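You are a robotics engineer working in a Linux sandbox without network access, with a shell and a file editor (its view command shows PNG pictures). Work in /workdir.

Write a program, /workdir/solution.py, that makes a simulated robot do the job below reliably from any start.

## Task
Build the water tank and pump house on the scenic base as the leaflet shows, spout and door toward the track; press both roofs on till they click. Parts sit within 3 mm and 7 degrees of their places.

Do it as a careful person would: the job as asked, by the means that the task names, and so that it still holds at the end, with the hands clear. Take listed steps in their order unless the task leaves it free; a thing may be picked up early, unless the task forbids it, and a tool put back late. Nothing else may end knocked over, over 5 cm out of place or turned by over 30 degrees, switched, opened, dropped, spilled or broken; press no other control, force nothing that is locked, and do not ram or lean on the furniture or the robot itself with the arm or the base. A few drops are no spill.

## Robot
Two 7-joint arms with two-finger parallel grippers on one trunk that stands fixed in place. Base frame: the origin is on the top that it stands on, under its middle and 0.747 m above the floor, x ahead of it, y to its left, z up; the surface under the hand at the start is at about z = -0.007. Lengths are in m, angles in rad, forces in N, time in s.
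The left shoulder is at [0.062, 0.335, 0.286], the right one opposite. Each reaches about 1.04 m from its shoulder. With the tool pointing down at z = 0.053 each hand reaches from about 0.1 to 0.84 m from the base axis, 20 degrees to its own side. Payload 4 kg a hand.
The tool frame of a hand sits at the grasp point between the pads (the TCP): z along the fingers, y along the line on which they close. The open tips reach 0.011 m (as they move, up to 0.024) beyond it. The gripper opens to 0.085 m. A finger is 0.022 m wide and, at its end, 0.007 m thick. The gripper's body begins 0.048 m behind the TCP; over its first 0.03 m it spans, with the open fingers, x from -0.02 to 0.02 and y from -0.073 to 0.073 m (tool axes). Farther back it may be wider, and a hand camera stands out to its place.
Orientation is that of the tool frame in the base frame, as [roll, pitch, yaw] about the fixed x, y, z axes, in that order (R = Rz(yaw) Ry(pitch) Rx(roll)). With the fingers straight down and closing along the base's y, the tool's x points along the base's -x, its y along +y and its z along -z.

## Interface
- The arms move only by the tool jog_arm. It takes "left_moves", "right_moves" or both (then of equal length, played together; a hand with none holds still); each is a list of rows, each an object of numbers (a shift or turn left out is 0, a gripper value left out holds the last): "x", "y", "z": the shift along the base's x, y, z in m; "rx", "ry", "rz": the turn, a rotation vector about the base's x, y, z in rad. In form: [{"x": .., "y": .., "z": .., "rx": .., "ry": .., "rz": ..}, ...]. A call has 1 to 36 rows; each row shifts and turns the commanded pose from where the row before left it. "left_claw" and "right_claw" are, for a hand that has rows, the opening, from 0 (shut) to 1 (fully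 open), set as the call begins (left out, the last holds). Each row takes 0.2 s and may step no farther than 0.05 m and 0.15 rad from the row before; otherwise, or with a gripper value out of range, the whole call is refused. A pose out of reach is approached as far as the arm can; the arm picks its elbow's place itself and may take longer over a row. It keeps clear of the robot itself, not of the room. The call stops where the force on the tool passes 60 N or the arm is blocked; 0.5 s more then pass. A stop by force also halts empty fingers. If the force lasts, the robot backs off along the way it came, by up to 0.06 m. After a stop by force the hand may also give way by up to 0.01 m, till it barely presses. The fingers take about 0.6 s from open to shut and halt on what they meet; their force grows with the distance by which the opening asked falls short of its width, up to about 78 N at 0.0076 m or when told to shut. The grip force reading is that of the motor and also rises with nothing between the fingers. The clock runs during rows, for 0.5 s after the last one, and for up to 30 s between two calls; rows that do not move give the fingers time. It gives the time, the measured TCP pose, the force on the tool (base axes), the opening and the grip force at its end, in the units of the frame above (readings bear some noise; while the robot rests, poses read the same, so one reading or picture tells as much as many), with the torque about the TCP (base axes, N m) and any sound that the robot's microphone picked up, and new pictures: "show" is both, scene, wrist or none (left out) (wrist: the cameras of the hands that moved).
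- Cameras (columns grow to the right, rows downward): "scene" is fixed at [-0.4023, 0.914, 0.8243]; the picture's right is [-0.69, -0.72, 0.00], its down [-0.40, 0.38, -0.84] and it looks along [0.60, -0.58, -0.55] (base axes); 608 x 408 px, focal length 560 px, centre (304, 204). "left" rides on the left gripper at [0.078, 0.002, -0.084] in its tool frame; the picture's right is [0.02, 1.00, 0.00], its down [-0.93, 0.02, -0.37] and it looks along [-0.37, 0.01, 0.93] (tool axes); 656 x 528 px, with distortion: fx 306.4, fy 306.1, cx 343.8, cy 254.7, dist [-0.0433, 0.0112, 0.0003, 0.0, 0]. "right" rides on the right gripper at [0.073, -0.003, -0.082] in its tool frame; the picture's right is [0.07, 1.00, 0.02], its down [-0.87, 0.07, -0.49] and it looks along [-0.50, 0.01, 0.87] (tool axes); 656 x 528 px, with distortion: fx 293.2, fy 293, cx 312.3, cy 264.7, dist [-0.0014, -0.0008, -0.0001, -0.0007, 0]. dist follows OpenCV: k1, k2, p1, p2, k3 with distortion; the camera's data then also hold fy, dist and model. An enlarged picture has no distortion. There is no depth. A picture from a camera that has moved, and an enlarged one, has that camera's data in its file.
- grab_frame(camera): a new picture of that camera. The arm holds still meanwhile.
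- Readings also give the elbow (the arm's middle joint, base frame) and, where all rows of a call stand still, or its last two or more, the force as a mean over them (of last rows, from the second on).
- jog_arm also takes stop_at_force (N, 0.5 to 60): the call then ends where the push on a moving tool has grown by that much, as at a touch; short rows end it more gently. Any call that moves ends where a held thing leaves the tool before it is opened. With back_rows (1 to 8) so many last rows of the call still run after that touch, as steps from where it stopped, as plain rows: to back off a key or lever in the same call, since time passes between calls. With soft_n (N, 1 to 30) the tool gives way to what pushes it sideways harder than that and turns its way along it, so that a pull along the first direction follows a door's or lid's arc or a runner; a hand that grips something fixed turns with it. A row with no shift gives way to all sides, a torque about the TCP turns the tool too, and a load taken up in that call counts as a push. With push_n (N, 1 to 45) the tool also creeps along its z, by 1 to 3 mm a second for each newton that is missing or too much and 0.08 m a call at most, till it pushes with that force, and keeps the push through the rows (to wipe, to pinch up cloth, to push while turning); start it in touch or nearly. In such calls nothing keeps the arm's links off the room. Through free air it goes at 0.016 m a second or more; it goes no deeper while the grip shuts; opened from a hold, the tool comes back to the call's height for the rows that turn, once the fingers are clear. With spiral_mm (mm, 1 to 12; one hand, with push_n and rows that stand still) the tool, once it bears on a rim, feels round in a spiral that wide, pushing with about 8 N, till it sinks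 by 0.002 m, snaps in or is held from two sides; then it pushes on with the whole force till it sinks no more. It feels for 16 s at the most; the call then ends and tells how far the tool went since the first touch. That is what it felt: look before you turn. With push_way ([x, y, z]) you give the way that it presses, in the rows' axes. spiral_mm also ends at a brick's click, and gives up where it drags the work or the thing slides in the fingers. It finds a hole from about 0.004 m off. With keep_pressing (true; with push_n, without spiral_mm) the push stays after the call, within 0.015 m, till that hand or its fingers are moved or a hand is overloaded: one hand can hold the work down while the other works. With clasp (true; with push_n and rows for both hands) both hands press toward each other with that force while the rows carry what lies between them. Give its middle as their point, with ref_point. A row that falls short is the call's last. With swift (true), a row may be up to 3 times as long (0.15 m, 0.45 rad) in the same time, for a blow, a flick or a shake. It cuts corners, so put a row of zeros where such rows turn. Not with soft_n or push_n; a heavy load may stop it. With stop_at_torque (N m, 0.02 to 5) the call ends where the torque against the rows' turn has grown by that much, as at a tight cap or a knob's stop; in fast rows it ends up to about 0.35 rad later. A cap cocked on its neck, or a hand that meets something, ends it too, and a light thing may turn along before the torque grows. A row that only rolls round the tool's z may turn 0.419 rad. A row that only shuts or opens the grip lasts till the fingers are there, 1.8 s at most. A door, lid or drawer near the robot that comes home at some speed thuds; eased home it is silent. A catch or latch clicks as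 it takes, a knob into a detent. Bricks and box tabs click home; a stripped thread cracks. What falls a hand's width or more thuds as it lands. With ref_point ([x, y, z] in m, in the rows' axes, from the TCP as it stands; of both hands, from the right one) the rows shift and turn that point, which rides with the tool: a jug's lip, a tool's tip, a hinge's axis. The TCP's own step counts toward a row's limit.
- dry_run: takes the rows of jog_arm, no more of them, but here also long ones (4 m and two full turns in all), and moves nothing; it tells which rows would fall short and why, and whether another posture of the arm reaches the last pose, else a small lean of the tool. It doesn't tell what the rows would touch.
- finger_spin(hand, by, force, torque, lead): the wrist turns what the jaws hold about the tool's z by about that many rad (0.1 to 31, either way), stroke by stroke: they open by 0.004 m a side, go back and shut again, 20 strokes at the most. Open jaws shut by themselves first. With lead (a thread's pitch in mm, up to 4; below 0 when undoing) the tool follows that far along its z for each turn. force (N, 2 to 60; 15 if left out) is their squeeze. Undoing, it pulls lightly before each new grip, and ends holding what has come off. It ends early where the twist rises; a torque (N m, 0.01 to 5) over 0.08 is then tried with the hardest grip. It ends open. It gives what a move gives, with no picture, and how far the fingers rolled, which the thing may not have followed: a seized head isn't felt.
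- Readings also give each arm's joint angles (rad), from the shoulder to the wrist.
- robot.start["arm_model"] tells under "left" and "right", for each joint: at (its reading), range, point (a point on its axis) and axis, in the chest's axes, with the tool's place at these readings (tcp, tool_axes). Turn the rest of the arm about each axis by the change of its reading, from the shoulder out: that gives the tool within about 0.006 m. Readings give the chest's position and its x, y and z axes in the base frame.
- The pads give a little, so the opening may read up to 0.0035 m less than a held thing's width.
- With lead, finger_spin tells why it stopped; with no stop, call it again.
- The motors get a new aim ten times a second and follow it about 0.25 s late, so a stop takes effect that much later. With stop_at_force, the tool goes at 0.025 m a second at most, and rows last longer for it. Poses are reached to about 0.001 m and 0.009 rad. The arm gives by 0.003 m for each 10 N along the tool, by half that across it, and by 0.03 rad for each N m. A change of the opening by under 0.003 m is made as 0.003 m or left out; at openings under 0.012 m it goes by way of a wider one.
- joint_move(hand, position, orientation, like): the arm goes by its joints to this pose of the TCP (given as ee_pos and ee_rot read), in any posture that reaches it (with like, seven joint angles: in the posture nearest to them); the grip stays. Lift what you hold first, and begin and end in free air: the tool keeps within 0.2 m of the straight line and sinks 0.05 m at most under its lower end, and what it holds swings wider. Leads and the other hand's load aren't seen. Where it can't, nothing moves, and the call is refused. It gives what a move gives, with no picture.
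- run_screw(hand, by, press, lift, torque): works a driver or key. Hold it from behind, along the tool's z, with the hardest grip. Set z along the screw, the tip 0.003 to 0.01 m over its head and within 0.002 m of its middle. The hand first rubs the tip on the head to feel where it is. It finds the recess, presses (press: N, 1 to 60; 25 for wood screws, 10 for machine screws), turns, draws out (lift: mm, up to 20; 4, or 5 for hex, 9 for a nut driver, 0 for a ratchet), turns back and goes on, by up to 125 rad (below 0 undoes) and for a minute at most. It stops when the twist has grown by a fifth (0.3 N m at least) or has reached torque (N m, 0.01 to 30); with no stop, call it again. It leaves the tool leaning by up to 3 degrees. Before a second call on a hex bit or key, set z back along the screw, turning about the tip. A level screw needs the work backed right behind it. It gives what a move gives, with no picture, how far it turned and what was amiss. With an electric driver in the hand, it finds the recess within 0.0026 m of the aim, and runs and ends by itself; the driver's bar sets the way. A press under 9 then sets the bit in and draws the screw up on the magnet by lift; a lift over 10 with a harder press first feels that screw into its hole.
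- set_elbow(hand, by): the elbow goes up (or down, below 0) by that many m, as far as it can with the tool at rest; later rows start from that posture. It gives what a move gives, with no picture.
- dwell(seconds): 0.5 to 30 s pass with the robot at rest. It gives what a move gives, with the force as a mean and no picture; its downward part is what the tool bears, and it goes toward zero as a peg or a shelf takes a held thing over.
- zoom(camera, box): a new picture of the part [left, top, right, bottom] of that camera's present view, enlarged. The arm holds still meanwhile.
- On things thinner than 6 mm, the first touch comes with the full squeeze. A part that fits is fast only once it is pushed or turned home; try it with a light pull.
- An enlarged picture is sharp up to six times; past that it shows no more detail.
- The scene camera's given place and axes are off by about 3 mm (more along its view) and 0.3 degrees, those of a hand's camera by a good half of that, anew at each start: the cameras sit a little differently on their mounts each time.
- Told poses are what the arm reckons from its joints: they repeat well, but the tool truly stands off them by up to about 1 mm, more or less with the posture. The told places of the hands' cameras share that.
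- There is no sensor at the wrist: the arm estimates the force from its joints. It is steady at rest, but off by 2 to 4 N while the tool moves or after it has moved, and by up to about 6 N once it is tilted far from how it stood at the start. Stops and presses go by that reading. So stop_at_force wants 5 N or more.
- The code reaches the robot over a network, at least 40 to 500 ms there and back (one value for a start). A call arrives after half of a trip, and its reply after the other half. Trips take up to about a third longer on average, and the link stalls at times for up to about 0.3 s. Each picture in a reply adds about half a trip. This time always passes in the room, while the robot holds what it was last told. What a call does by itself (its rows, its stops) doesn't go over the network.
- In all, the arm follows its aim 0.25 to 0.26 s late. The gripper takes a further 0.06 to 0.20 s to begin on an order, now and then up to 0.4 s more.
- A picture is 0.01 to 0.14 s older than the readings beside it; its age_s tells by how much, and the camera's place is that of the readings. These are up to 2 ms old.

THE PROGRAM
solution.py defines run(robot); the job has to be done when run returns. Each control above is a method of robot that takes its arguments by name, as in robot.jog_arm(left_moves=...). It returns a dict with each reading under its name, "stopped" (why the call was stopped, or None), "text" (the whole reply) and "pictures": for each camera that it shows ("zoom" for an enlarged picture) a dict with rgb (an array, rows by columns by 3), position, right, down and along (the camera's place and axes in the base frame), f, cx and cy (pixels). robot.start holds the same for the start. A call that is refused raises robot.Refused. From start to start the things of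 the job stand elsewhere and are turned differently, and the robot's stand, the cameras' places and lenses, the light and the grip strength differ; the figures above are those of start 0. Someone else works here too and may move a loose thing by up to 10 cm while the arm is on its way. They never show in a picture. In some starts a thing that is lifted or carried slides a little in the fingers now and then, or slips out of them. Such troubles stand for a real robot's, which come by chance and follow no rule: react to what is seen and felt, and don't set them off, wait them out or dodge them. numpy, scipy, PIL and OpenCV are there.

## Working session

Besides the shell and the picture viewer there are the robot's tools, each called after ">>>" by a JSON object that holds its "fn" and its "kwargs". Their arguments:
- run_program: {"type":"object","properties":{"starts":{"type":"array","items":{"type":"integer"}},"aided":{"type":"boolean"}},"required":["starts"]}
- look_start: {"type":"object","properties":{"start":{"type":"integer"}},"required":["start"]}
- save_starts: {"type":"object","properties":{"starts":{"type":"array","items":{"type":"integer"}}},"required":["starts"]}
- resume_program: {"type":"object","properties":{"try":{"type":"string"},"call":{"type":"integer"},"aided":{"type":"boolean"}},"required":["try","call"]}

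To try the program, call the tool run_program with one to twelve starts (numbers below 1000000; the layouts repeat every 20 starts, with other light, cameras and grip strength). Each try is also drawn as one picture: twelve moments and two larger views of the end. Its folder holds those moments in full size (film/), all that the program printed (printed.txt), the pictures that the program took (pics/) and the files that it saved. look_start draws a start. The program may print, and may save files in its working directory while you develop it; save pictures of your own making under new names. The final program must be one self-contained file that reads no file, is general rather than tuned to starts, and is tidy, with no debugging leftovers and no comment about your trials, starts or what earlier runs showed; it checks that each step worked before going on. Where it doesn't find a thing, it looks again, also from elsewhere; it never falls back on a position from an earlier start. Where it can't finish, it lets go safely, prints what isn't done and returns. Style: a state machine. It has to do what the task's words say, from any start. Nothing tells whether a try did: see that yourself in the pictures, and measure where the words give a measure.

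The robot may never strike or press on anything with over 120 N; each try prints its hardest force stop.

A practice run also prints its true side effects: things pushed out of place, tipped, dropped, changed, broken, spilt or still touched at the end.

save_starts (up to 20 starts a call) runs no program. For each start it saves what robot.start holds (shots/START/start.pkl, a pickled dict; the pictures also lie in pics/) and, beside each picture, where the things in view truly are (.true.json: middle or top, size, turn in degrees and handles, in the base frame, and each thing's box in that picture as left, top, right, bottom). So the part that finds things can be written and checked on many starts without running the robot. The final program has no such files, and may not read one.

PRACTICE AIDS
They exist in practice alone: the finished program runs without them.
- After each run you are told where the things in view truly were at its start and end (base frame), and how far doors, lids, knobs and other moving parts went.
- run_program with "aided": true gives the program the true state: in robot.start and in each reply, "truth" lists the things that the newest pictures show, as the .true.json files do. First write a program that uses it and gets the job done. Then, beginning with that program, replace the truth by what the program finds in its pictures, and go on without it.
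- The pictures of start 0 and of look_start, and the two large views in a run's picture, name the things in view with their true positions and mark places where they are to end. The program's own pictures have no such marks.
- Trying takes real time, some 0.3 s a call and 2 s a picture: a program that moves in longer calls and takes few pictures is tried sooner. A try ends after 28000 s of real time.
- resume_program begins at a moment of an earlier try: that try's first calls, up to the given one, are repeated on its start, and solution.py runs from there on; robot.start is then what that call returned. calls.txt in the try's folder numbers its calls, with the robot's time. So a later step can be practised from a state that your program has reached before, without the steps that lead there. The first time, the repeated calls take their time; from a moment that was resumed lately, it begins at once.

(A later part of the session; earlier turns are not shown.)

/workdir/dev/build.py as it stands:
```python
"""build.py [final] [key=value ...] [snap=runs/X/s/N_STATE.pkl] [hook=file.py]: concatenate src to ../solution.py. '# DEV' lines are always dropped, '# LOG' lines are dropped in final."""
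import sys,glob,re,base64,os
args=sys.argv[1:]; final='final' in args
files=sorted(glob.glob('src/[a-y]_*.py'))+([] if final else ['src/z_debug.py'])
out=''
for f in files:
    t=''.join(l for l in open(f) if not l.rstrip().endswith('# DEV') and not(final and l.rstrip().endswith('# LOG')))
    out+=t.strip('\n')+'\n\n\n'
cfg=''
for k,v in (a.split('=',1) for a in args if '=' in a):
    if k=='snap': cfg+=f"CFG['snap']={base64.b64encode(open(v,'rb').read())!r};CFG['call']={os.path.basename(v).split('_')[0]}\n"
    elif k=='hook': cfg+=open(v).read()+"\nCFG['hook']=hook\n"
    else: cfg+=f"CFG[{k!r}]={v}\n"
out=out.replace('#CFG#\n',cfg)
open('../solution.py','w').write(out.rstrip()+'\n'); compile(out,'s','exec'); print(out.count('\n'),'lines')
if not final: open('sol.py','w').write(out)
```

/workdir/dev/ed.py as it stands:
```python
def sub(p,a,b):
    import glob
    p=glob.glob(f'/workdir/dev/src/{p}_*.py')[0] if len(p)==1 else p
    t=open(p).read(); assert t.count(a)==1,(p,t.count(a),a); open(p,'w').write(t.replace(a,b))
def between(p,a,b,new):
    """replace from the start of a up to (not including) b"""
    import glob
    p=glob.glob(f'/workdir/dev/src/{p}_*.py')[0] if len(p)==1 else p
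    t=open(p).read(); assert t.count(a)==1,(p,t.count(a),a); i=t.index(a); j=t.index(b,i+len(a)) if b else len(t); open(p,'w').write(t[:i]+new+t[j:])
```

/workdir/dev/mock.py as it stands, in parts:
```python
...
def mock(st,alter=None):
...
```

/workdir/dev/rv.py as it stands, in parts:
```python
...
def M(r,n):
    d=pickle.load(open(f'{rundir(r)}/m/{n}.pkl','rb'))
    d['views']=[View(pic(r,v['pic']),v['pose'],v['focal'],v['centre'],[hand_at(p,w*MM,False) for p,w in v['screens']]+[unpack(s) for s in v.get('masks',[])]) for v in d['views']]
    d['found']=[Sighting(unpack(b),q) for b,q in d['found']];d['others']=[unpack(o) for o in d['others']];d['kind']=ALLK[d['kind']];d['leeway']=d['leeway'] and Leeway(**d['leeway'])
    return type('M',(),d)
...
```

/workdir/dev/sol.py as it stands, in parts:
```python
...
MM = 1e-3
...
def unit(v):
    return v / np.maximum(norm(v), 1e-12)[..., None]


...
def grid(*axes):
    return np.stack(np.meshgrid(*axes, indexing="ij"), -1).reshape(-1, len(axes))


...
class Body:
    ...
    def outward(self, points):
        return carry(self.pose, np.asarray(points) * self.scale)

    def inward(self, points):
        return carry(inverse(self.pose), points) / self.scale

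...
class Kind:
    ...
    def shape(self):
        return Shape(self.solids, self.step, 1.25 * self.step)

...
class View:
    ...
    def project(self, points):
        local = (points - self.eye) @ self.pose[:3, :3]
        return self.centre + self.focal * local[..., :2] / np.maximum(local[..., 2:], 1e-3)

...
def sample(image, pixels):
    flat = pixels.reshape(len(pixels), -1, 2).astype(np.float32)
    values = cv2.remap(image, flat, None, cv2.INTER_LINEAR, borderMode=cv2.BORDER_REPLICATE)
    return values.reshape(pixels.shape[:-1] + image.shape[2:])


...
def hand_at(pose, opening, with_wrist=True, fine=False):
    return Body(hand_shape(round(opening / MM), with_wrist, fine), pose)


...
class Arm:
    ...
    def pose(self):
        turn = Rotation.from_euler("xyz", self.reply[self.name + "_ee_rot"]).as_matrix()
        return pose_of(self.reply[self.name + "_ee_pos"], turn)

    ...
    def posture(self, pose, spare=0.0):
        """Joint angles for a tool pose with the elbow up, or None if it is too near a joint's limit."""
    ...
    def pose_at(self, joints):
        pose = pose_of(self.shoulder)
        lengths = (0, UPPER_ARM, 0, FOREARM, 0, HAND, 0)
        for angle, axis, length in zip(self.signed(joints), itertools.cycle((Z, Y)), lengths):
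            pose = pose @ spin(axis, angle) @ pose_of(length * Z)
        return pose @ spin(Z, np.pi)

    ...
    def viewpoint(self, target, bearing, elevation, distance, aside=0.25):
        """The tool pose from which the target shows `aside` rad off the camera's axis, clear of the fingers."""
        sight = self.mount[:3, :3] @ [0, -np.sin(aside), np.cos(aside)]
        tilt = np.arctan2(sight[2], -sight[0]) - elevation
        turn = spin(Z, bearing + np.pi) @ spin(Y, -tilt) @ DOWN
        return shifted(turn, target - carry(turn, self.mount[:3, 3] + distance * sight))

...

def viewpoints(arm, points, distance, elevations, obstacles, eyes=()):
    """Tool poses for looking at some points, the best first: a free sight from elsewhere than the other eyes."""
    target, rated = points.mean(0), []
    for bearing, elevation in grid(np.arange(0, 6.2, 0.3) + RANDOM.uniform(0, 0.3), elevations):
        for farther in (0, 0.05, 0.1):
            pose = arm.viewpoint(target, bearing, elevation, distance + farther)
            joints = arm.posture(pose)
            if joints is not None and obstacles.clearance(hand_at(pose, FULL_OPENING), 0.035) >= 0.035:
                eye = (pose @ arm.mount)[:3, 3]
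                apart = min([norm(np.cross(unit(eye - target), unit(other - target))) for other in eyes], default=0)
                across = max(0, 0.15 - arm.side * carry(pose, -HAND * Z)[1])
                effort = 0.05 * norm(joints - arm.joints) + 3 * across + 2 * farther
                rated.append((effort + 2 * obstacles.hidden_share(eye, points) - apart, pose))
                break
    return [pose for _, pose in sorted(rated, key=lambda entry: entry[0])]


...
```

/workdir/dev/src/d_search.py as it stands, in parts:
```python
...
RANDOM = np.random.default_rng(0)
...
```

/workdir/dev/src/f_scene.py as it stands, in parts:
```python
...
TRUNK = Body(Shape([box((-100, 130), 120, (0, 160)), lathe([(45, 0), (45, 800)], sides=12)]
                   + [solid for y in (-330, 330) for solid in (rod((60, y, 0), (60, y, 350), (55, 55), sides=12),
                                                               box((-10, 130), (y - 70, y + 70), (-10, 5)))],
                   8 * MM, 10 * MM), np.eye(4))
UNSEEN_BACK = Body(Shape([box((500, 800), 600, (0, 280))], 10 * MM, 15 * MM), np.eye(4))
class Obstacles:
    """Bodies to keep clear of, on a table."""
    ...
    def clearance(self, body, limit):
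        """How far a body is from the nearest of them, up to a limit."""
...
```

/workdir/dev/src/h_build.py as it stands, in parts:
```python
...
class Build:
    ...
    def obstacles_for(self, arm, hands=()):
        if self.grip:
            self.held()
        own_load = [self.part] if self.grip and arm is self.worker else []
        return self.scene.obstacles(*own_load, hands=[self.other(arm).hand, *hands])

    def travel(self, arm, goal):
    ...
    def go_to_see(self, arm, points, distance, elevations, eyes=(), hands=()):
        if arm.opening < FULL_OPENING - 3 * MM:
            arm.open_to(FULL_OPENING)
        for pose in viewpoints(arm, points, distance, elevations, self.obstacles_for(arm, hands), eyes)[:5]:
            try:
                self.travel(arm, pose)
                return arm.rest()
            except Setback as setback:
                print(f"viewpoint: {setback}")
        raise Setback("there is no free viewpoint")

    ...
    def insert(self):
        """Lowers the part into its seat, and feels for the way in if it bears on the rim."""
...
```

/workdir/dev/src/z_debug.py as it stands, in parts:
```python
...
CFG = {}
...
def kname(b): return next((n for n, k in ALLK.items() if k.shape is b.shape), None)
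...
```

```bash
cd /workdir/dev && python3 - <<'E'
from ed import *
between('h','        self.travel(arm, arm.viewpoint(np.array([0.58','        sighting = scene.seek_leaflet','''        ahead = np.array([0.49, 0.0, 0.12])
        self.go_to_see(arm, ahead[None], 0.33, (0.7, 0.85), [ahead + Y])
''')
E
python3 build.py setbacks=2;  python3 mock.py 2 3 4 5 6 7 8 9 2>&1 | cut -c1-100 | tail -30; python3 build.py verbose=1 setbacks=3 limit=2400
```

```text
1919 lines
viewpoint: there is no clear way
viewpoint: there is no clear way
The water tank and the pump house are built.
2 15s 557 157
viewpoint: there is no clear way
viewpoint: there is no clear way
inspect: there is no clear way
survey: there is no clear way
Traceback (most recent call last):
  File "/workdir/dev/mock.py", line 49, in <module>
    for st in map(int,sys.argv[1:]): t=time.time();mock(st);print(st,'%.0fs'%(time.time()-t),G.calls
                                                   ~~~~^^^^
  File "/workdir/dev/mock.py", line 46, in mock
    b.run()
    ~~~~~^^
  File "/workdir/dev/sol.py", line 1495, in run
    log_state(self, state)  # LOG
    ~~~~~~~~~^^^^^^^^^^^^^
  File "/workdir/dev/sol.py", line 1876, in log_state
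    if time.time() - G.t0 > CFG.get('limit', 3000) or (state is State.RECOVER and b.setbacks >= CFG.
                                                                                                    
KeyboardInterrupt
1921 lines
```

```bash
cd /workdir/dev && cat > /tmp/dbg.py <<'E'
import sys; sys.path.insert(0,'/workdir/dev')
from mock import *
fw=sol.find_way
def f(arm,goal,ob,load=None):
    w=fw(arm,goal,ob,load)
    if w is None:
        np.set_printoptions(precision=2)
        print(arm.name,arm.pose[:3,3],arm.joints,'->',goal[:3,3],arm.posture(goal))
        for j in np.linspace(arm.joints,arm.posture(goal),6):
            h=hand_at(arm.pose_at(j),arm.opening);c=[(round(Obstacles([b],-1).clearance(h,.05)*1e3),kname(b) or ('trunk' if b is TRUNK else 'back' if b is UNSEEN_BACK else 'hand')) for b in ob.bodies];print(min(c),end=' ')
        print()
    return w
sol.find_way=f;CFG['verbose']=0;CFG['setbacks']=1
for st in map(int,sys.argv[1:]):
    try: mock(st)
    except KeyboardInterrupt: pass
E
python3 /tmp/dbg.py 2 3 | cut -c1-200
```

```text
left [0.38 0.4  0.28] [-0.22  0.08  0.    1.86  0.    1.19 -1.36] -> [ 0.28 -0.06  0.22] [1.56 0.63 0.   1.64 0.79 1.38 0.8 ]
(50, 'chimney') (50, 'chimney') (50, 'chimney') (-24, 'hand') (-18, 'hand') (43, 'trunk') 
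viewpoint: there is no clear way
left [0.38 0.4  0.28] [-0.22  0.08  0.    1.86  0.    1.19 -1.36] -> [ 0.28 -0.06  0.28] [1.47 0.47 0.   1.57 0.63 1.39 1.04]
(50, 'chimney') (50, 'chimney') (50, 'chimney') (-9, 'hand') (-17, 'hand') (40, 'hand') 
viewpoint: there is no clear way
The water tank and the pump house are built.
right [ 0.38 -0.4   0.28] [-0.22  0.08 -0.    1.86 -0.    1.19 -1.36] -> [0.28 0.1  0.26] [ 1.5   0.49 -0.    1.57  0.68  1.27  1.15]
(50, 'chimney') (50, 'chimney') (-15, 'hand') (-43, 'hand') (-4, 'hand') (50, 'chimney') 
viewpoint: there is no clear way
left [0.38 0.4  0.28] [-0.22  0.08  0.    1.86  0.    1.19 -1.36] -> [ 0.29 -0.04  0.26] [1.37 0.36 0.   1.72 0.57 1.16 1.25]
(50, 'chimney') (50, 'chimney') (50, 'chimney') (-4, 'hand') (-16, 'hand') (44, 'hand') 
viewpoint: there is no clear way
left [ 0.3  -0.07  0.2 ] [1.48 0.54 0.   1.77 0.82 1.12 0.95] -> [0.38 0.4  0.28] [-0.22  0.08  0.    1.86  0.    1.19 -1.36]
(37, 'hand') (3, 'hand') (25, 'hand') (50, 'chimney') (50, 'chimney') (50, 'chimney') 
inspect: there is no clear way
```

```bash
cd /workdir/dev && python3 - <<'E'
from ed import *
sub('g','def viewpoints(arm, points, distance, elevations, obstacles, eyes=()):','def viewpoints(arm, points, distance, elevations, obstacles, eyes, sweep):')
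sub('g','''a free sight from elsewhere than the other eyes."""''','''a free sight from elsewhere than other eyes.

    The arm looks from its own side, or from up to `sweep` rad round from there.
    """''')
sub('g','''    target, rated = points.mean(0), []
    for bearing, elevation in grid(np.arange(0, 6.2, 0.3) + RANDOM.uniform(0, 0.3), elevations):''','''    target, rated = points.mean(0), []
    bearings = np.arange(RANDOM.uniform(0, 0.25) - sweep, sweep, 0.25) - arm.side * np.pi / 2
    for bearing, elevation in grid(bearings, elevations):''')
sub('h','''        for pose in viewpoints(arm, points, distance, elevations, self.obstacles_for(arm, hands), eyes)[:5]:''','''        sweep = 1.1 if hands else np.pi
        for pose in viewpoints(arm, points, distance, elevations, self.obstacles_for(arm, hands), eyes, sweep)[:5]:''')
E
python3 build.py setbacks=2;  (python3 /tmp/dbg.py 2 3 4 5 6 7 8 9 10 > /tmp/a 2>&1 & python3 /tmp/dbg.py 11 12 13 14 15 16 17 18 19 >/tmp/b 2>&1; wait; cat /tmp/a /tmp/b | cut -c1-200 | uniq -c| tail -40); python3 build.py verbose=1 setbacks=3 limit=2400
```

```text
1924 lines
      1 (50, 'chimney') (49, 'leaflet') (45, 'leaflet') (-15, 'hand') (-20, 'hand') (38, 'hand') 
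      1 viewpoint: there is no clear way
      1 carry: there is no free viewpoint
      1 right [ 0.38 -0.4   0.28] [-0.22  0.08 -0.    1.86 -0.    1.19 -1.36] -> [0.31 0.08 0.19] [ 1.46  0.7  -0.    1.53  0.72  1.35  0.84]
      1 (50, 'chimney') (50, 'chimney') (50, 'chimney') (-30, 'hand') (-13, 'hand') (48, 'hand') 
      1 viewpoint: there is no clear way
      1 right [ 0.38 -0.4   0.28] [-0.22  0.08 -0.    1.86 -0.    1.19 -1.36] -> [0.3  0.08 0.25] [ 1.37  0.54 -0.    1.47  0.56  1.36  1.07]
      1 (50, 'chimney') (50, 'chimney') (50, 'chimney') (-12, 'hand') (-13, 'hand') (36, 'hand') 
      1 viewpoint: there is no clear way
      1 right [ 0.38 -0.4   0.28] [-0.22  0.08 -0.    1.86 -0.    1.19 -1.36] -> [0.32 0.11 0.19] [ 1.39  0.86 -0.    1.2   0.62  1.58  0.83]
      1 (50, 'chimney') (50, 'chimney') (50, 'chimney') (-44, 'hand') (-39, 'hand') (47, 'hand') 
      1 viewpoint: there is no clear way
      1 right [ 0.38 -0.4   0.28] [-0.22  0.08 -0.    1.86 -0.    1.19 -1.36] -> [0.32 0.11 0.25] [ 1.32  0.7  -0.    1.19  0.49  1.57  0.97]
      1 (50, 'chimney') (50, 'chimney') (50, 'chimney') (-18, 'hand') (-40, 'hand') (42, 'hand') 
      1 viewpoint: there is no clear way
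      1 right [ 0.38 -0.4   0.28] [-0.22  0.08 -0.    1.86 -0.    1.19 -1.36] -> [0.34 0.13 0.19] [ 1.31  1.04 -0.    0.8   0.56  1.85  0.82]
      1 (50, 'chimney') (50, 'chimney') (50, 'chimney') (-27, 'hand') (-40, 'hand') (38, 'hand') 
      1 viewpoint: there is no clear way
      1 carry: there is no free viewpoint
      1 right [ 0.38 -0.4   0.28] [-0.22  0.08 -0.    1.86 -0.    1.19 -1.36] -> [0.31 0.15 0.25] [ 1.4   0.83 -0.    0.98  0.56  1.69  1.  ]
      1 (50, 'chimney') (50, 'chimney') (50, 'chimney') (-19, 'hand') (-18, 'hand') (50, 'chimney') 
      1 viewpoint: there is no clear way
      3 carry: there is no free viewpoint
      1 right [ 0.38 -0.4   0.28] [-0.22  0.08 -0.    1.86 -0.    1.19 -1.36] -> [0.29 0.06 0.22] [ 1.4   0.61 -0.    1.51  0.57  1.39  0.88]
      1 (50, 'chimney') (50, 'chimney') (50, 'chimney') (-17, 'hand') (-13, 'hand') (36, 'hand') 
      1 viewpoint: there is no clear way
      1 right [ 0.38 -0.4   0.28] [-0.22  0.08 -0.    1.86 -0.    1.19 -1.36] -> [0.31 0.08 0.22] [ 1.33  0.74 -0.    1.26  0.49  1.57  0.8 ]
      1 (50, 'chimney') (50, 'chimney') (50, 'chimney') (-38, 'hand') (-25, 'hand') (37, 'hand') 
      1 viewpoint: there is no clear way
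      1 right [ 0.38 -0.4   0.28] [-0.22  0.08 -0.    1.86 -0.    1.19 -1.36] -> [0.31 0.12 0.25] [ 1.29  0.92 -0.    0.78  0.42  1.93  0.75]
      1 (50, 'chimney') (50, 'chimney') (50, 'chimney') (-42, 'hand') (-17, 'hand') (50, 'chimney') 
      1 viewpoint: there is no clear way
      1 carry: there is no free viewpoint
      1 right [ 0.38 -0.4   0.28] [-0.22  0.08 -0.    1.86 -0.    1.19 -1.36] -> [0.25 0.14 0.25] [ 1.48  0.68 -0.    1.23  0.51  1.51  1.02]
      1 (50, 'chimney') (50, 'chimney') (50, 'chimney') (12, 'hand') (-17, 'hand') (40, 'trunk') 
      1 viewpoint: there is no clear way
      1 right [ 0.38 -0.4   0.28] [-0.22  0.08 -0.    1.86 -0.    1.19 -1.36] -> [0.27 0.17 0.25] [ 1.43  0.85 -0.    0.9   0.46  1.74  0.93]
      1 (50, 'chimney') (50, 'chimney') (50, 'chimney') (-4, 'hand') (-21, 'hand') (40, 'trunk') 
      1 viewpoint: there is no clear way
      2 carry: there is no free viewpoint
1926 lines
```

```bash
cd /workdir/dev && python3 - <<'E'
from ed import *
sub('g','0.25) - arm.side * np.pi / 2','0.25) + arm.side * np.pi / 2')
sub('e','''"""The tool pose from which the target shows `aside` rad off the camera's axis, clear of the fingers."""''','''"""The tool pose with the camera at a bearing from the target, which shows `aside` rad off its axis."""''')
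E
python3 build.py setbacks=2;  (python3 /tmp/dbg.py 0 2 3 4 5 6 7 8 9 10 > /tmp/a 2>&1 & python3 /tmp/dbg.py 1 11 12 13 14 15 16 17 18 19 >/tmp/b 2>&1; wait; cat /tmp/a /tmp/b | cut -c1-200 | uniq -c| tail -20); python3 build.py verbose=1 setbacks=3 limit=2400
```

```text
1924 lines
      3 The water tank and the pump house are built.
      1 carry: there is no free viewpoint
      8 The water tank and the pump house are built.
      1 plan: there is no room to grip the end wall
      2 The water tank and the pump house are built.
      1 left [0.38 0.4  0.28] [-0.22  0.08  0.    1.86  0.    1.19 -1.36] -> [ 0.19 -0.35  0.09] [ 1.35  0.94  0.    1.12 -0.1   0.83  0.33]
      1 (50, 'chimney') (50, 'chimney') (45, 'leaflet') (27, 'leaflet') (50, 'chimney') (6, 'trunk') 
      1 take: there is no clear way
      1 The water tank and the pump house are built.
      1 plan: there is no room to grip the door wall
      1 right [ 0.38 -0.4   0.28] [-0.22  0.08 -0.    1.86 -0.    1.19 -1.36] -> [ 0.24 -0.01  0.29] [ 1.42 -0.08 -0.    2.18  0.66  0.77  1.83]
      1 (50, 'chimney') (50, 'chimney') (0, 'hand') (-11, 'hand') (-5, 'hand') (39, 'trunk') 
      1 viewpoint: there is no clear way
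      2 The water tank and the pump house are built.
1926 lines
```

>>> {"fn": "run_program", "kwargs": {"starts": [1,2], "aided": true}}

```text
start 1: the program ran to its end; ended at 683 s after 332 calls; force stops 0; side effects: none; picture: runs/009_start1/film.png
truly, at the start (base frame, m): scenic base middle [0.366, 0.014, 0.023], turned -92.0 degrees; red pipe casing middle [0.249, 0.455, 0.021], turned 0.0 degrees; timber frame middle [0.313, 0.386, 0.027], turned 84.0 degrees; timber frame middle [0.305, 0.331, 0.027], turned 77.0 degrees; tank platform middle [0.389, 0.39, 0.007], turned 7.0 degrees; water tank middle [0.382, 0.301, 0.025], turned 12.0 degrees; white model ladder middle [0.301, 0.241, 0.05], turned -92.0 degrees; door wall middle [0.294, -0.183, 0.019], turned 69.0 degrees; two-window wall middle [0.316, -0.216, 0.019], turned 73.0 degrees; end wall middle [0.308, -0.258, 0.019], turned 166.0 degrees; end wall middle [0.302, -0.317, 0.019], turned 67.0 degrees; brick chimney middle [0.323, -0.368, 0.007], turned -98.0 degrees; round green roof middle [0.38, 0.216, 0.016], turned 151.0 degrees; grey gabled roof middle [0.396, -0.244, 0.014], turned 19.0 degrees; water stop leaflet middle [0.584, -0.031, 0.128], turned -96.0 degrees; pump house parts board middle [0.33, -0.245, 0.006], turned -101.0 degrees
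truly, at the end (base frame, m): scenic base middle [0.366, 0.014, 0.023], turned -92.0 degrees; red pipe casing middle [0.382, 0.075, 0.04], turned -2.0 degrees; timber frame middle [0.382, 0.053, 0.04], turned -92.0 degrees; timber frame middle [0.384, 0.096, 0.04], turned -92.0 degrees; tank platform middle [0.383, 0.074, 0.067], turned -92.0 degrees; water tank middle [0.374, 0.074, 0.092], turned -92.0 degrees; white model ladder middle [0.301, 0.241, 0.05], turned -92.0 degrees; door wall middle [0.294, -0.183, 0.019], turned 69.0 degrees; two-window wall middle [0.316, -0.216, 0.019], turned 73.0 degrees; end wall middle [0.308, -0.258, 0.019], turned 166.0 degrees; end wall middle [0.302, -0.317, 0.019], turned 67.0 degrees; brick chimney middle [0.323, -0.368, 0.007], turned -98.0 degrees; round green roof middle [0.382, 0.073, 0.125], turned 118.0 degrees; grey gabled roof middle [0.396, -0.244, 0.014], turned 19.0 degrees; water stop leaflet middle [0.584, -0.031, 0.128], turned -96.0 degrees; water tank parts board middle [0.348, 0.315, 0.003], turned -92.0 degrees
pipe casing | l c1.4 w18+12 z36 o2 t15 | miss 1.2 | short 0.1 | check q0.86 [-0.3  0.2  0.1] 0.2
timber frame | l c0.2 w52+12 z38 o0 t0 | miss 2.8 | miss 0.9 | short -0.3 | check q0.67 [-0.3  0.2 -0.1] 0.3
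timber frame | l c0.1 w52+12 z38 o0 t0 | miss 3.3 | miss 0.7 | short 0.0 | check q0.69 [ 0.4 -0.1 -0.1] 0.3
tank platform | l c1.4 w55+12 z4 o0 t0 | miss 2.5 | short 0.2 | check q0.69 [ 0.3 -0.5  0. ] 0.3
water tank | l c0.2 w52+12 z29 o0 t0 | miss 3.2 | miss 0.6 | short -0.1 | check q0.84 [ 0.5  0.1 -0. ] 0.9
round roof | l c0.1 w14+12 z19 o0 t0 | miss 3.8 | miss 0.7 | short 1.2 | press 15.0 -0.1 | press 25.0 -3.4 | press 35.0 -3.8 | press 45.0 -4.3 | check q0.63 [0.1 0.3 0.1] 1.0
plan: there is no room to grip the ladder
plan: there is no room to grip the ladder
inspect: the ladder is not where it seemed to be
debug stop 
real 665 s, cpu 121 s, 332 calls, 104 pictures

start 2: the program ran to its end; ended at 762 s after 438 calls; force stops 0; side effects: wall door is still touched; picture: runs/009_start2/film.png
truly, at the start (base frame, m): scenic base middle [0.36, 0.05, 0.028], turned -79.0 degrees; red pipe casing middle [0.166, 0.337, 0.026], turned 68.0 degrees; timber frame middle [0.214, 0.398, 0.032], turned 118.0 degrees; timber frame middle [0.221, 0.369, 0.032], turned 101.0 degrees; tank platform middle [0.306, 0.464, 0.012], turned 83.0 degrees; water tank middle [0.342, 0.35, 0.03], turned 180.0 degrees; white model ladder middle [0.244, 0.252, 0.057], turned -79.0 degrees; door wall middle [0.372, -0.154, 0.024], turned 40.0 degrees; two-window wall middle [0.334, -0.179, 0.024], turned -73.0 degrees; end wall middle [0.368, -0.262, 0.024], turned -59.0 degrees; end wall middle [0.363, -0.302, 0.024], turned -87.0 degrees; brick chimney middle [0.426, -0.304, 0.017], turned -25.0 degrees; round green roof middle [0.436, -0.163, 0.021], turned 5.0 degrees; grey gabled roof middle [0.335, 0.235, 0.019], turned -83.0 degrees; water stop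 leaflet middle [0.572, 0.139, 0.132], turned -80.0 degrees; pump house parts board middle [0.388, -0.216, 0.011], turned -82.0 degrees
truly, at the end (base frame, m): scenic base middle [0.362, 0.052, 0.028], turned -79.0 degrees; tank platform middle [0.363, 0.117, 0.074], turned -79.0 degrees; water tank middle [0.354, 0.115, 0.101], turned -78.0 degrees; white model ladder middle [0.371, 0.078, 0.071], turned -79.0 degrees; door wall middle [0.378, -0.022, 0.102], turned 106.0 degrees; two-window wall middle [0.334, -0.179, 0.024], turned -73.0 degrees; end wall middle [0.368, -0.262, 0.024], turned -59.0 degrees; end wall middle [0.363, -0.302, 0.024], turned -87.0 degrees; brick chimney middle [0.426, -0.304, 0.017], turned -25.0 degrees; round green roof middle [0.363, 0.117, 0.135], turned 36.0 degrees; grey gabled roof middle [0.335, 0.235, 0.019], turned -83.0 degrees; pump house parts board middle [0.388, -0.216, 0.011], turned -82.0 degrees; water stop leaflet middle [0.572, 0.139, 0.132], turned -80.0 degrees; water tank parts board middle [0.274, 0.339, 0.007], turned -79.0 degrees
pipe casing | l c3.8 w18+12 z37 o3 t30 | miss 2.5 | short 0.1 | check q0.85 [0.2 0.1 0.2] 0.3
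timber frame | l c3.4 w5+12 z40 o24 t15 | miss 2.8 | miss 0.7 | short 0.1 | check q0.72 [0.3 0.3 0.1] 0.3
timber frame | l c3.3 w5+12 z40 o24 t15 | miss 2.9 | miss 0.7 | short -0.2 | check q0.77 [ 0.3 -0.3  0. ] 0.2
tank platform | l c0.9 w58+12 z5 o0 t0 | miss 1.4 | short 0.3 | check q0.82 [-0.4  0.3  0.1] 0.3
water tank | l c0.2 w52+12 z29 o0 t0 | miss 3.0 | miss 1.1 | short -0.1 | check q0.83 [0.4 0.1 0.1] 0.7
round roof | r c0.0 w14+12 z20 o0 t0 | miss 5.1 | miss 0.7 | short 1.0 | press 15.0 0.8 | press 25.0 -3.9 | press 35.0 -5.4 | press 45.0 -5.8 | check q0.68 [ 0.3  0.2 -0.3] 1.6
ladder | l c1.1 w13+12 z85 o5 t0 | miss 3.2 | miss 1.6 | short 0.1 | check q0.80 [ 0.1 -0.6  0.2] 0.6
door wall | r c0.2 w4+12 z24 o0 t0 | miss 5.7 | miss 0.4 | short 1.2 | check q0.69 [-0.4  1.   1.9] 0.7
check: the door wall does not sit in its place
align: the door wall would not line up with its seat
carry: the door wall cannot be seated as it is held
debug stop  | r c0.4 w4+12 z24 o0 t0 | miss 15.2 | miss 16.2 | miss 11.7 | miss 10.2
real 816 s, cpu 136 s, 438 calls, 133 pictures
```

```bash
cd /workdir/runs; for r in 009_start1 009_start2; do sed -n '/^INSERT.*round roof/,/^CHECK/p' $r/log.txt | cut -c1-250; done; grep -v -E '^(left_|right_|chest|t:|left joints|right joints)' 009_start2/texts.txt | cut -c1-330 | tail -22; grep -E 'ladder|leaflet' 009_start1/log.txt | cut -c1-150;  sed -n '/^CARRY.*door wall/,/^RECOVER/p' 009_start2/log.txt | head -42| cut -c1-170
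```

```text
INSERT call 292 t=569 real=547 round roof
    293 jog l [ -0.1   0.7 -10.8] stop_at_force=8.00 -> [383.7  75.1 155.3] F[ 0.4 -1.3  5.4] w13.2 g33   
  # short 1.2
PRESS call 293 t=572 real=551 round roof
    294 jog l  push_n=15.00 -> [384.4  74.  154. ] F[ 0.  -1.5 12.8] w13.2 g33 heard: snap  {'heard': 'snap'}
  # press 15.0 -0.1
    295 jog l  push_n=25.00 -> [385.6  73.4 150.7] F[-1.3  0.3 24.2] w13.2 g32   
  # press 25.0 -3.4
    296 jog l  push_n=35.00 -> [385.7  72.2 150.3] F[-1.5 -0.7 33.8] w13.2 g32   
  # press 35.0 -3.8
    297 jog l  push_n=45.00 -> [386.2  71.3 149.8] F[-3.7 -1.1 44.5] w13.2 g32   
  # press 45.0 -4.3
RELEASE call 297 t=583 real=570 round roof
    298 jog l  left_claw=0.22 -> [385.6  71.5 150.7] F[ 1.5  0.5 -1.1] w18.8 g0   
    299 jog l [-0.5  0.5 45. ]  -> [383.   76.1 174.1] F[ 1.2 -1.9  0.5] w18.8 g0   
CHECK call 299 t=587 real=575 round roof
INSERT call 295 t=511 real=536 round roof
    296 jog r [ -0.3  -0.2 -10.7] stop_at_force=8.00 -> [362.9 116.9 166.2] F[-2.2 -2.5  4.3] w13.9 g31   
  # short 1.0
PRESS call 296 t=514 real=540 round roof
    297 jog r  push_n=15.00 -> [363.3 118.  166. ] F[-2.9 -3.7 14.5] w13.9 g31   
  # press 15.0 0.8
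    298 jog r  push_n=25.00 -> [364.2 119.5 161.3] F[-3.6 -4.2 24.4] w13.6 g30   
  # press 25.0 -3.9
    299 jog r  push_n=35.00 -> [364.5 120.8 159.8] F[-3.3 -5.1 34.9] w13.6 g29 heard: snap  {'heard': 'snap'}
  # press 35.0 -5.4
    300 jog r  push_n=45.00 -> [364.8 123.5 159.4] F[-4.6 -5.3 44.3] w13.6 g30   
  # press 45.0 -5.8
RELEASE call 300 t=524 real=559 round roof
    301 jog r  right_claw=0.22 -> [364.1 124.1 160.3] F[-1.5 -3.7  0. ] w19.5 g0   
    302 jog r [-0.6 -1.1 45. ]  -> [361.8 115.2 174.7] F[-1.3 -1.1 -1.4] w18.0 g0   
CHECK call 302 t=528 real=564 round roof
--- 297
--- 298
--- 299
heard: snap
--- 300
--- 385
stopped in row 33 (right hand): the force on the tool changed by as much as was asked; the commanded pose now lies on the row's line, as far along as the tool got
  m4 sight leaflet g1 p11+1 q=0.68 0.68 0.59 moved [  0.8 -34.3   1.2] [ 0.  0. -4.] err [-15.8   2.6   0.4] yaw -0.3 tilt 0/0
  m23 sight ladder g30000 p12+8 q=0.66 0.63 0.63  err [ 212.4 -105.1  -51.1] yaw 68.4 tilt 95/0
  m24 sight ladder g24 p12+8 q=0.52 0.49 0.48  err [ 209.9 -104.3  -54. ] yaw 84.5 tilt 85/0
  m68 sight ladder g1 p52+1 q=0.46 0.45 0.45 moved [-1.9  0.5 -0.2] [-0.  -0.   0.6] err [ 208.  -103.8  -54.2] yaw 85.1 tilt 85/0
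  m86 sight ladder g1 p64+1 q=0.51 0.51 0.50 moved [ 1.5 -3.3  0.3] [ 0.  -0.  -0.5] err [ 209.5 -107.1  -53.9] yaw 84.6 tilt 85/0
  m100 sight ladder g1 p74+1 q=0.58 0.57 moved [-2.6  4.6 -0.3] [ 0.   0.  -1.1] err [ 207.  -102.5  -54.2] yaw 83.4 tilt 85/0
CHOOSE call 303 t=588 real=579 ladder
INSPECT call 303 t=588 real=579 ladder
  m127 sight ladder g24 p96+2 q=0.52 0.52 0.51  err [ 209.7 -101.8  -56.3] yaw 85.7 tilt 85/0
PLAN call 314 t=617 real=599 ladder
RECOVER call 314 t=617 real=613 ladder
CHOOSE call 316 t=636 real=622 ladder
INSPECT call 316 t=636 real=622 ladder
  m129 sight ladder g24 p99+2 q=0.48 0.48 0.48  err [ 210.2 -104.6  -59.1] yaw 85.7 tilt 89/0
PLAN call 323 t=654 real=638 ladder
RECOVER call 323 t=654 real=647 ladder
CHOOSE call 325 t=669 real=654 ladder
INSPECT call 325 t=669 real=654 ladder
  m132 sight ladder g24 p102+2 q=0.40 0.39 0.38  err [ 213.4 -105.3  -51.3] yaw 86.3 tilt 89/0
RECOVER call 332 t=681 real=665 ladder
CARRY call 367 t=642 real=673 door wall
    368 joi r   -> [374.5 -21.3 219.7] F[-0.3 -3.2 -0.1] w4.3 g91   
    369 jog l  left_claw=1.00 -> [379.9 400.2 279.7] F[-0.4 -1.1 -0.8] w85.3 g0   
    370 joi l   -> [343.9 136.8 248.9] F[-1.7 -1.7 -3.5] w85.3 g0   
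  m165 sight scenic base g1 p113+1 q=0.54 0.54 0.54 moved [-3.3  2.2  0.7] [-0.   0.   0.3] err [-3.9  2.8  0.7] yaw 0.2 tilt 0/0
  m166 sight door wall g1 p112+2 q=0.68 0.68 0.63 moved [-1.2 -0.2 -0.3] [-1.5 -0.2 -2.3] err [-1.6  0.5 -0.2] yaw -2.3 tilt 1/1
ALIGN call 374 t=651 real=689 door wall
    375 jog r [-1.3  2.  -0. ]  -> [373.6 -18.9 219.4] F[-0.6 -3.3  0.4] w4.3 g92   
    376 jog r [  -0.3   -0.5 -108.3] stop_at_force=12.00 -> [373.5 -19.3 111.1] F[-2.  -0.4  2.6] w4.3 g92   
  m167 register house footings g1 p114+1 q=0.68 moved [ 3.  -2.1 -0.2] [ 0.  0. -0.] 
  m168 register house footings g1 p115+1 q=0.51 moved [ 1.  -1.5 -0.9] [ 0.  0. -0.] 
  m169 sight door wall g1 p114+2 q=0.77 0.77 0.73 moved [0.7 1.2 1.4] [ 1.9 -0.1  2.2] err [-0.3  1.6  1.1] yaw -0.2 tilt 2/2
  # miss 5.7
    380 jog r [ 2.2 -2.5 -1.8]  -> [375.3 -22.6 109.2] F[-1.6 -1.4  1.9] w4.3 g92   
  m170 register house footings g1 p116+1 q=0.70 moved [0.1 0.1 0.2] [ 0.  0. -0.] 
  m171 register house footings g1 p117+1 q=0.47 moved [-1.9  0.3 -0.9] [ 0.  0. -0.] 
  m172 sight door wall g1 p116+2 q=0.74 0.74 0.70 moved [0.  0.5 0.6] [ 0.   0.2 -0.1] err [-0.2  2.1  1.6] yaw -0.1 tilt 0/0
  # miss 0.4
    384 jog r [ 0.2  0.2 -0.1]  -> [375.4 -22.3 109.3] F[-1.4 -1.3  2. ] w4.3 g92   
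INSERT call 384 t=667 real=708 door wall
    385 jog r [  0.1   0.2 -41.8] stop_at_force=8.00 -> [375.7 -21.5  69.7] F[-0.7 -1.6  2.8] w4.3 g92  in row 33 (right hand): the force on the tool changed by as much a
  # short 1.2
RELEASE call 385 t=674 real=719 door wall
    386 jog r  right_claw=0.11 -> [375.8 -21.5  69.6] F[-0.6 -1.6  2.2] w9.9 g0   
    387 jog r [ 0.3  0.5 45. ]  -> [375.5 -21.1 114.4] F[-0.2 -1.7 -0.6] w9.9 g0   
CHECK call 387 t=677 real=721 door wall
    388 jog r  right_claw=0.59 -> [375.6 -21.  114.6] F[-0.2 -1.7 -0.6] w49.9 g0   
  m173 register house footings g1 p118+1 q=0.70 moved [ 0.  -0.2 -0.1] [ 0.  0. -0.] 
  m174 register house footings g1 p119+1 q=0.48 moved [-2.   0.2 -1. ] [ 0.  0. -0.] 
  m175 sight door wall g1 p118+2 q=0.69 0.69 0.69 moved [-0.4  1.   1.9] [-0.6  0.3  0.4] err [-0.3  2.1  2.6] yaw 0.6 tilt 1/0
  # check q0.69 [-0.4  1.   1.9] 0.7
SUM door wall | r c0.2 w4+12 z24 o0 t0 | miss 5.7 | miss 0.4 | short 1.2 | check q0.69 [-0.4  1.   1.9] 0.7
RECOVER call 391 t=679 real=725 door wall
CARRY call 411 t=729 real=763 door wall
    412 jog r [ 0.  0. 15.] stop_at_force=12.00 -> [375.8 -22.  125. ] F[-1.8 -2.9 -1.5] w4.3 g92   
    413 joi r   -> [374.3 -22.2 220.5] F[-1.5 -2.  -1.9] w4.3 g92   
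    414 joi l   -> [371.5 140.6 248.9] F[ 0.5 -1.9 -3.3] w85.3 g0   
  m180 sight scenic base g1 p125+1 q=0.58 0.58 0.57 moved [-1.9  0.7 -0.2] [0.  0.  0.5] err [-3.   1.3  0.1] yaw 0.5 tilt 0/0
  m181 sight door wall g1 p124+2 q=0.73 0.73 0.73 moved [-1.2 -0.5  0.2] [ 0.3  1.  -2.4] err [-1.7  0.2  0.1] yaw -2.5 tilt 1/0
ALIGN call 418 t=736 real=775 door wall
    419 jog r [-0.7  1.5  0. ]  -> [373.2 -21.1 219.7] F[-0.7 -2.6 -1.3] w4.3 g92   
    420 jog r [   0.5    0.4 -109.7] stop_at_force=12.00 -> [373.9 -20.1 110.1] F[-1.4 -1.7  0.7] w4.3 g92   
```

```bash
cd /workdir/runs; sed -n '/^ALIGN call 418/,/^RECOVER/p' 009_start2/log.txt | cut -c1-150; grep -E 'sight ladder' 009_start2/log.txt | cut -c1-150; cd ../dev; python3 rv.py 009_start2 m172 m184 k.6 n3 $(grep -E 'sight ladder g24' ../runs/009_start2/log.txt | tail -1 | awk '{print $1}')
```

```text
ALIGN call 418 t=736 real=775 door wall
    419 jog r [-0.7  1.5  0. ]  -> [373.2 -21.1 219.7] F[-0.7 -2.6 -1.3] w4.3 g92   
    420 jog r [   0.5    0.4 -109.7] stop_at_force=12.00 -> [373.9 -20.1 110.1] F[-1.4 -1.7  0.7] w4.3 g92   
  m182 register house footings g1 p126+1 q=0.70 moved [ 2.2 -0.4  0.4] [ 0.  0. -0.] 
  m183 register house footings g1 p127+1 q=0.49 moved [ 0.4 -0.2 -0.2] [ 0.  0. -0.] 
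  m184 sight door wall g1 p126+2 q=0.72 0.69 0.66 moved [ 0.4 -4.3 11.1] [ 8.5  2.  -1.5] err [-0.5 -4.3 10.8] yaw -3.8 tilt 9/1
  # miss 15.2
    424 jog r [  1.    6.4 -11.5]  -> [374.6 -14.4  99. ] F[-0.1 -5.   2. ] w4.3 g92   
  m185 register house footings g1 p128+1 q=0.74 moved [ 0.2  0.6 -0.1] [ 0.  0. -0.] 
  m186 register house footings g1 p129+1 q=0.53 moved [-1.8  1.1 -0.4] [0. 0. 0.] 
  m187 sight door wall g1 p128+2 q=0.70 0.67 0.64 moved [ 1.2 -2.4 10. ] [9.2 3.9 0.8] err [ 0.5 -4.6 21. ] yaw -3.0 tilt 10/9
  # miss 16.2
    428 jog r [ -1.5   4.7 -12.8]  -> [373.4  -8.9  94.8] F[-4.4 -5.6 19.1] w4.3 g92   
  m188 register house footings g1 p130+1 q=0.71 moved [ 0.5  0.1 -0.5] [ 0.  0. -0.] 
  m189 register house footings g1 p131+1 q=0.55 moved [-1.5  0.7 -0.2] [0. 0. 0.] 
  m190 sight door wall g1 p130+2 q=0.65 0.65 0.62 moved [-1.2 -0.1 -2. ] [11.   0.8 -2. ] err [-2.5 -1.7 19.6] yaw -4.7 tilt 10/20
  # miss 11.7
    432 jog r [ 1.1  1.  -9.2]  -> [375.1  -6.4  89.9] F[-6.6 -8.3 22.3] w4.3 g92   
  m191 register house footings g1 p132+1 q=0.70 moved [1.4 2.4 0.1] [ 0. -0. -0.] 
  m192 register house footings g1 p133+1 q=0.57 moved [-0.3  2.3 -0.3] [0. 0. 0.] 
  m193 sight door wall g1 p132+2 q=0.64 0.64 0.49 moved [0.1 0.7 3.2] [ 1.9  0.7 -0.3] err [-2.5 -0.  22.7] yaw -5.5 tilt 9/23
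  # miss 10.2
    436 jog r [ 0.6 -0.1 -7.8]  -> [375.1  -6.4  89.8] F[-6.6 -8.2 22.4] w4.3 g92   
RECOVER call 436 t=758 real=811 door wall
  m30 sight ladder g30000 p12+8 q=0.77 0.76 0.66  err [-2.2  0.8 -2.2] yaw -0.8 tilt 0/0
  m31 sight ladder g24 p12+8 q=0.75 0.75 0.75  err [-2.2  0.7  0.4] yaw -0.3 tilt 0/0
  m46 sight ladder g1 p30+1 q=0.73 0.72 moved [ 2.6 -0.2  0. ] [ 0.  -0.  -0.4] err [0.4 0.5 0.4] yaw -0.7 tilt 0/0
  m61 sight ladder g1 p40+1 q=0.64 0.64 0.64 moved [-1.2  0.4  0. ] [ 0.   0.  -0.9] err [-0.9  1.   0.4] yaw -1.6 tilt 0/0
  m81 sight ladder g1 p52+1 q=0.66 0.66 0.65 moved [-0.7  0.9 -0. ] [-0.   0.  -0.8] err [-1.6  1.9  0.4] yaw -2.4 tilt 0/0
  m112 sight ladder g1 p74+1 q=0.72 0.72 0.66 moved [-0.4 -2.1  0.1] [ 0.  -0.   0.1] err [-0.9 -0.2  0.5] yaw -2.3 tilt 0/0
  m143 sight ladder g24 p96+2 q=0.66 0.64 0.64  err [0.3 1.5 0.4] yaw -0.0 tilt 1/0
  m146 sight ladder g1 p99+1 q=0.80 0.80 0.79 moved [-0.5 -0.6  0.2] [-0.  -0.1 -0.1] err [-0.2  0.9  0.6] yaw -0.1 tilt 1/0
  m148 sight ladder g1 p100+2 q=0.70 0.68 0.68 moved [ 0.4 -1.7 -0.5] [ 0.1 -0.1 -0.5] err [-0.7 -1.2 -0.3] yaw -0.7 tilt 0/1
  m151 sight ladder g1 p102+2 q=0.79 0.78 0.78 moved [-0.1  0.6  0.2] [-0.8 -0.1  1.3] err [-0.4 -1.   0.2] yaw 0.5 tilt 1/2
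  m154 sight ladder g1 p104+2 q=0.80 0.79 0.79 moved [ 0.  -0.6 -0. ] [0.9 0.1 0.5] err [-0.4 -1.   0.1] yaw 1.4 tilt 1/1
  m157 sight ladder g1 p106+2 q=0.80 0.80 0.80 moved [ 0.1 -0.6  0.2] [0.5 0.1 0.1] err [-0.1 -0.6  0.1] yaw 1.0 tilt 1/0
```

View /tmp/o.png

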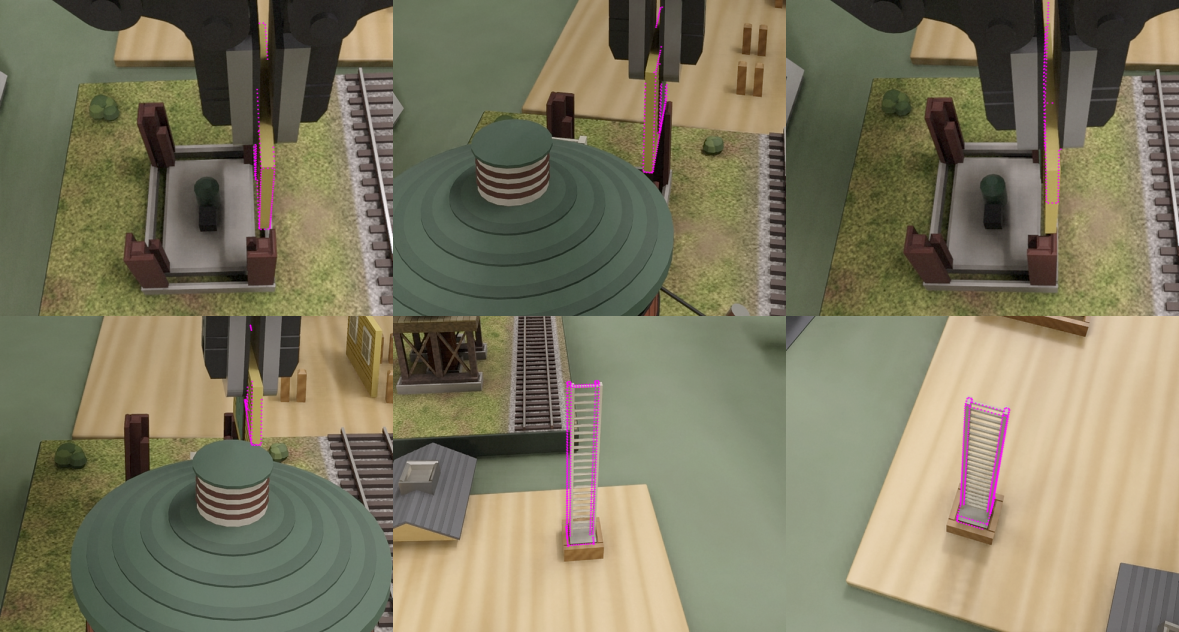

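```bash
cd /workdir/dev; cat > /tmp/t.py <<'E'
import sys; sys.path.insert(0,'/workdir/dev')
from rv import *
from scipy.signal import find_peaks
ims=[]
for r,n in(('009_start2',143),('009_start2',146),('009_start2',154),('009_start2',157)):
    m=M(r,n);b=m.found[0].body
    for v in m.views:
        z=np.arange(0,104,.1);P=grid([0],np.arange(-9,9.01,.1),z)*MM
        im=sample(v.rgb,v.project(b.outward(P)).reshape(-1,len(z),2));ims.append(im[::2])
        print(unit(b.inward(v.eye)-b.shape.middle))
im=np.vstack(ims)[...,::-1].copy()
for k in range(0,104,10): im[:,k*10][::4]=(255,0,255)
cv2.imwrite('/tmp/o.png',im)
E
python3 /tmp/t.py
```

```text
[ 0.73 -0.08  0.68]
[-0.36 -0.06  0.93]
[-0.41 -0.03  0.91]
[0.5  0.02 0.87]
[ 0.9  -0.18  0.39]
[0.39 0.02 0.92]
[ 0.89 -0.17  0.41]
```

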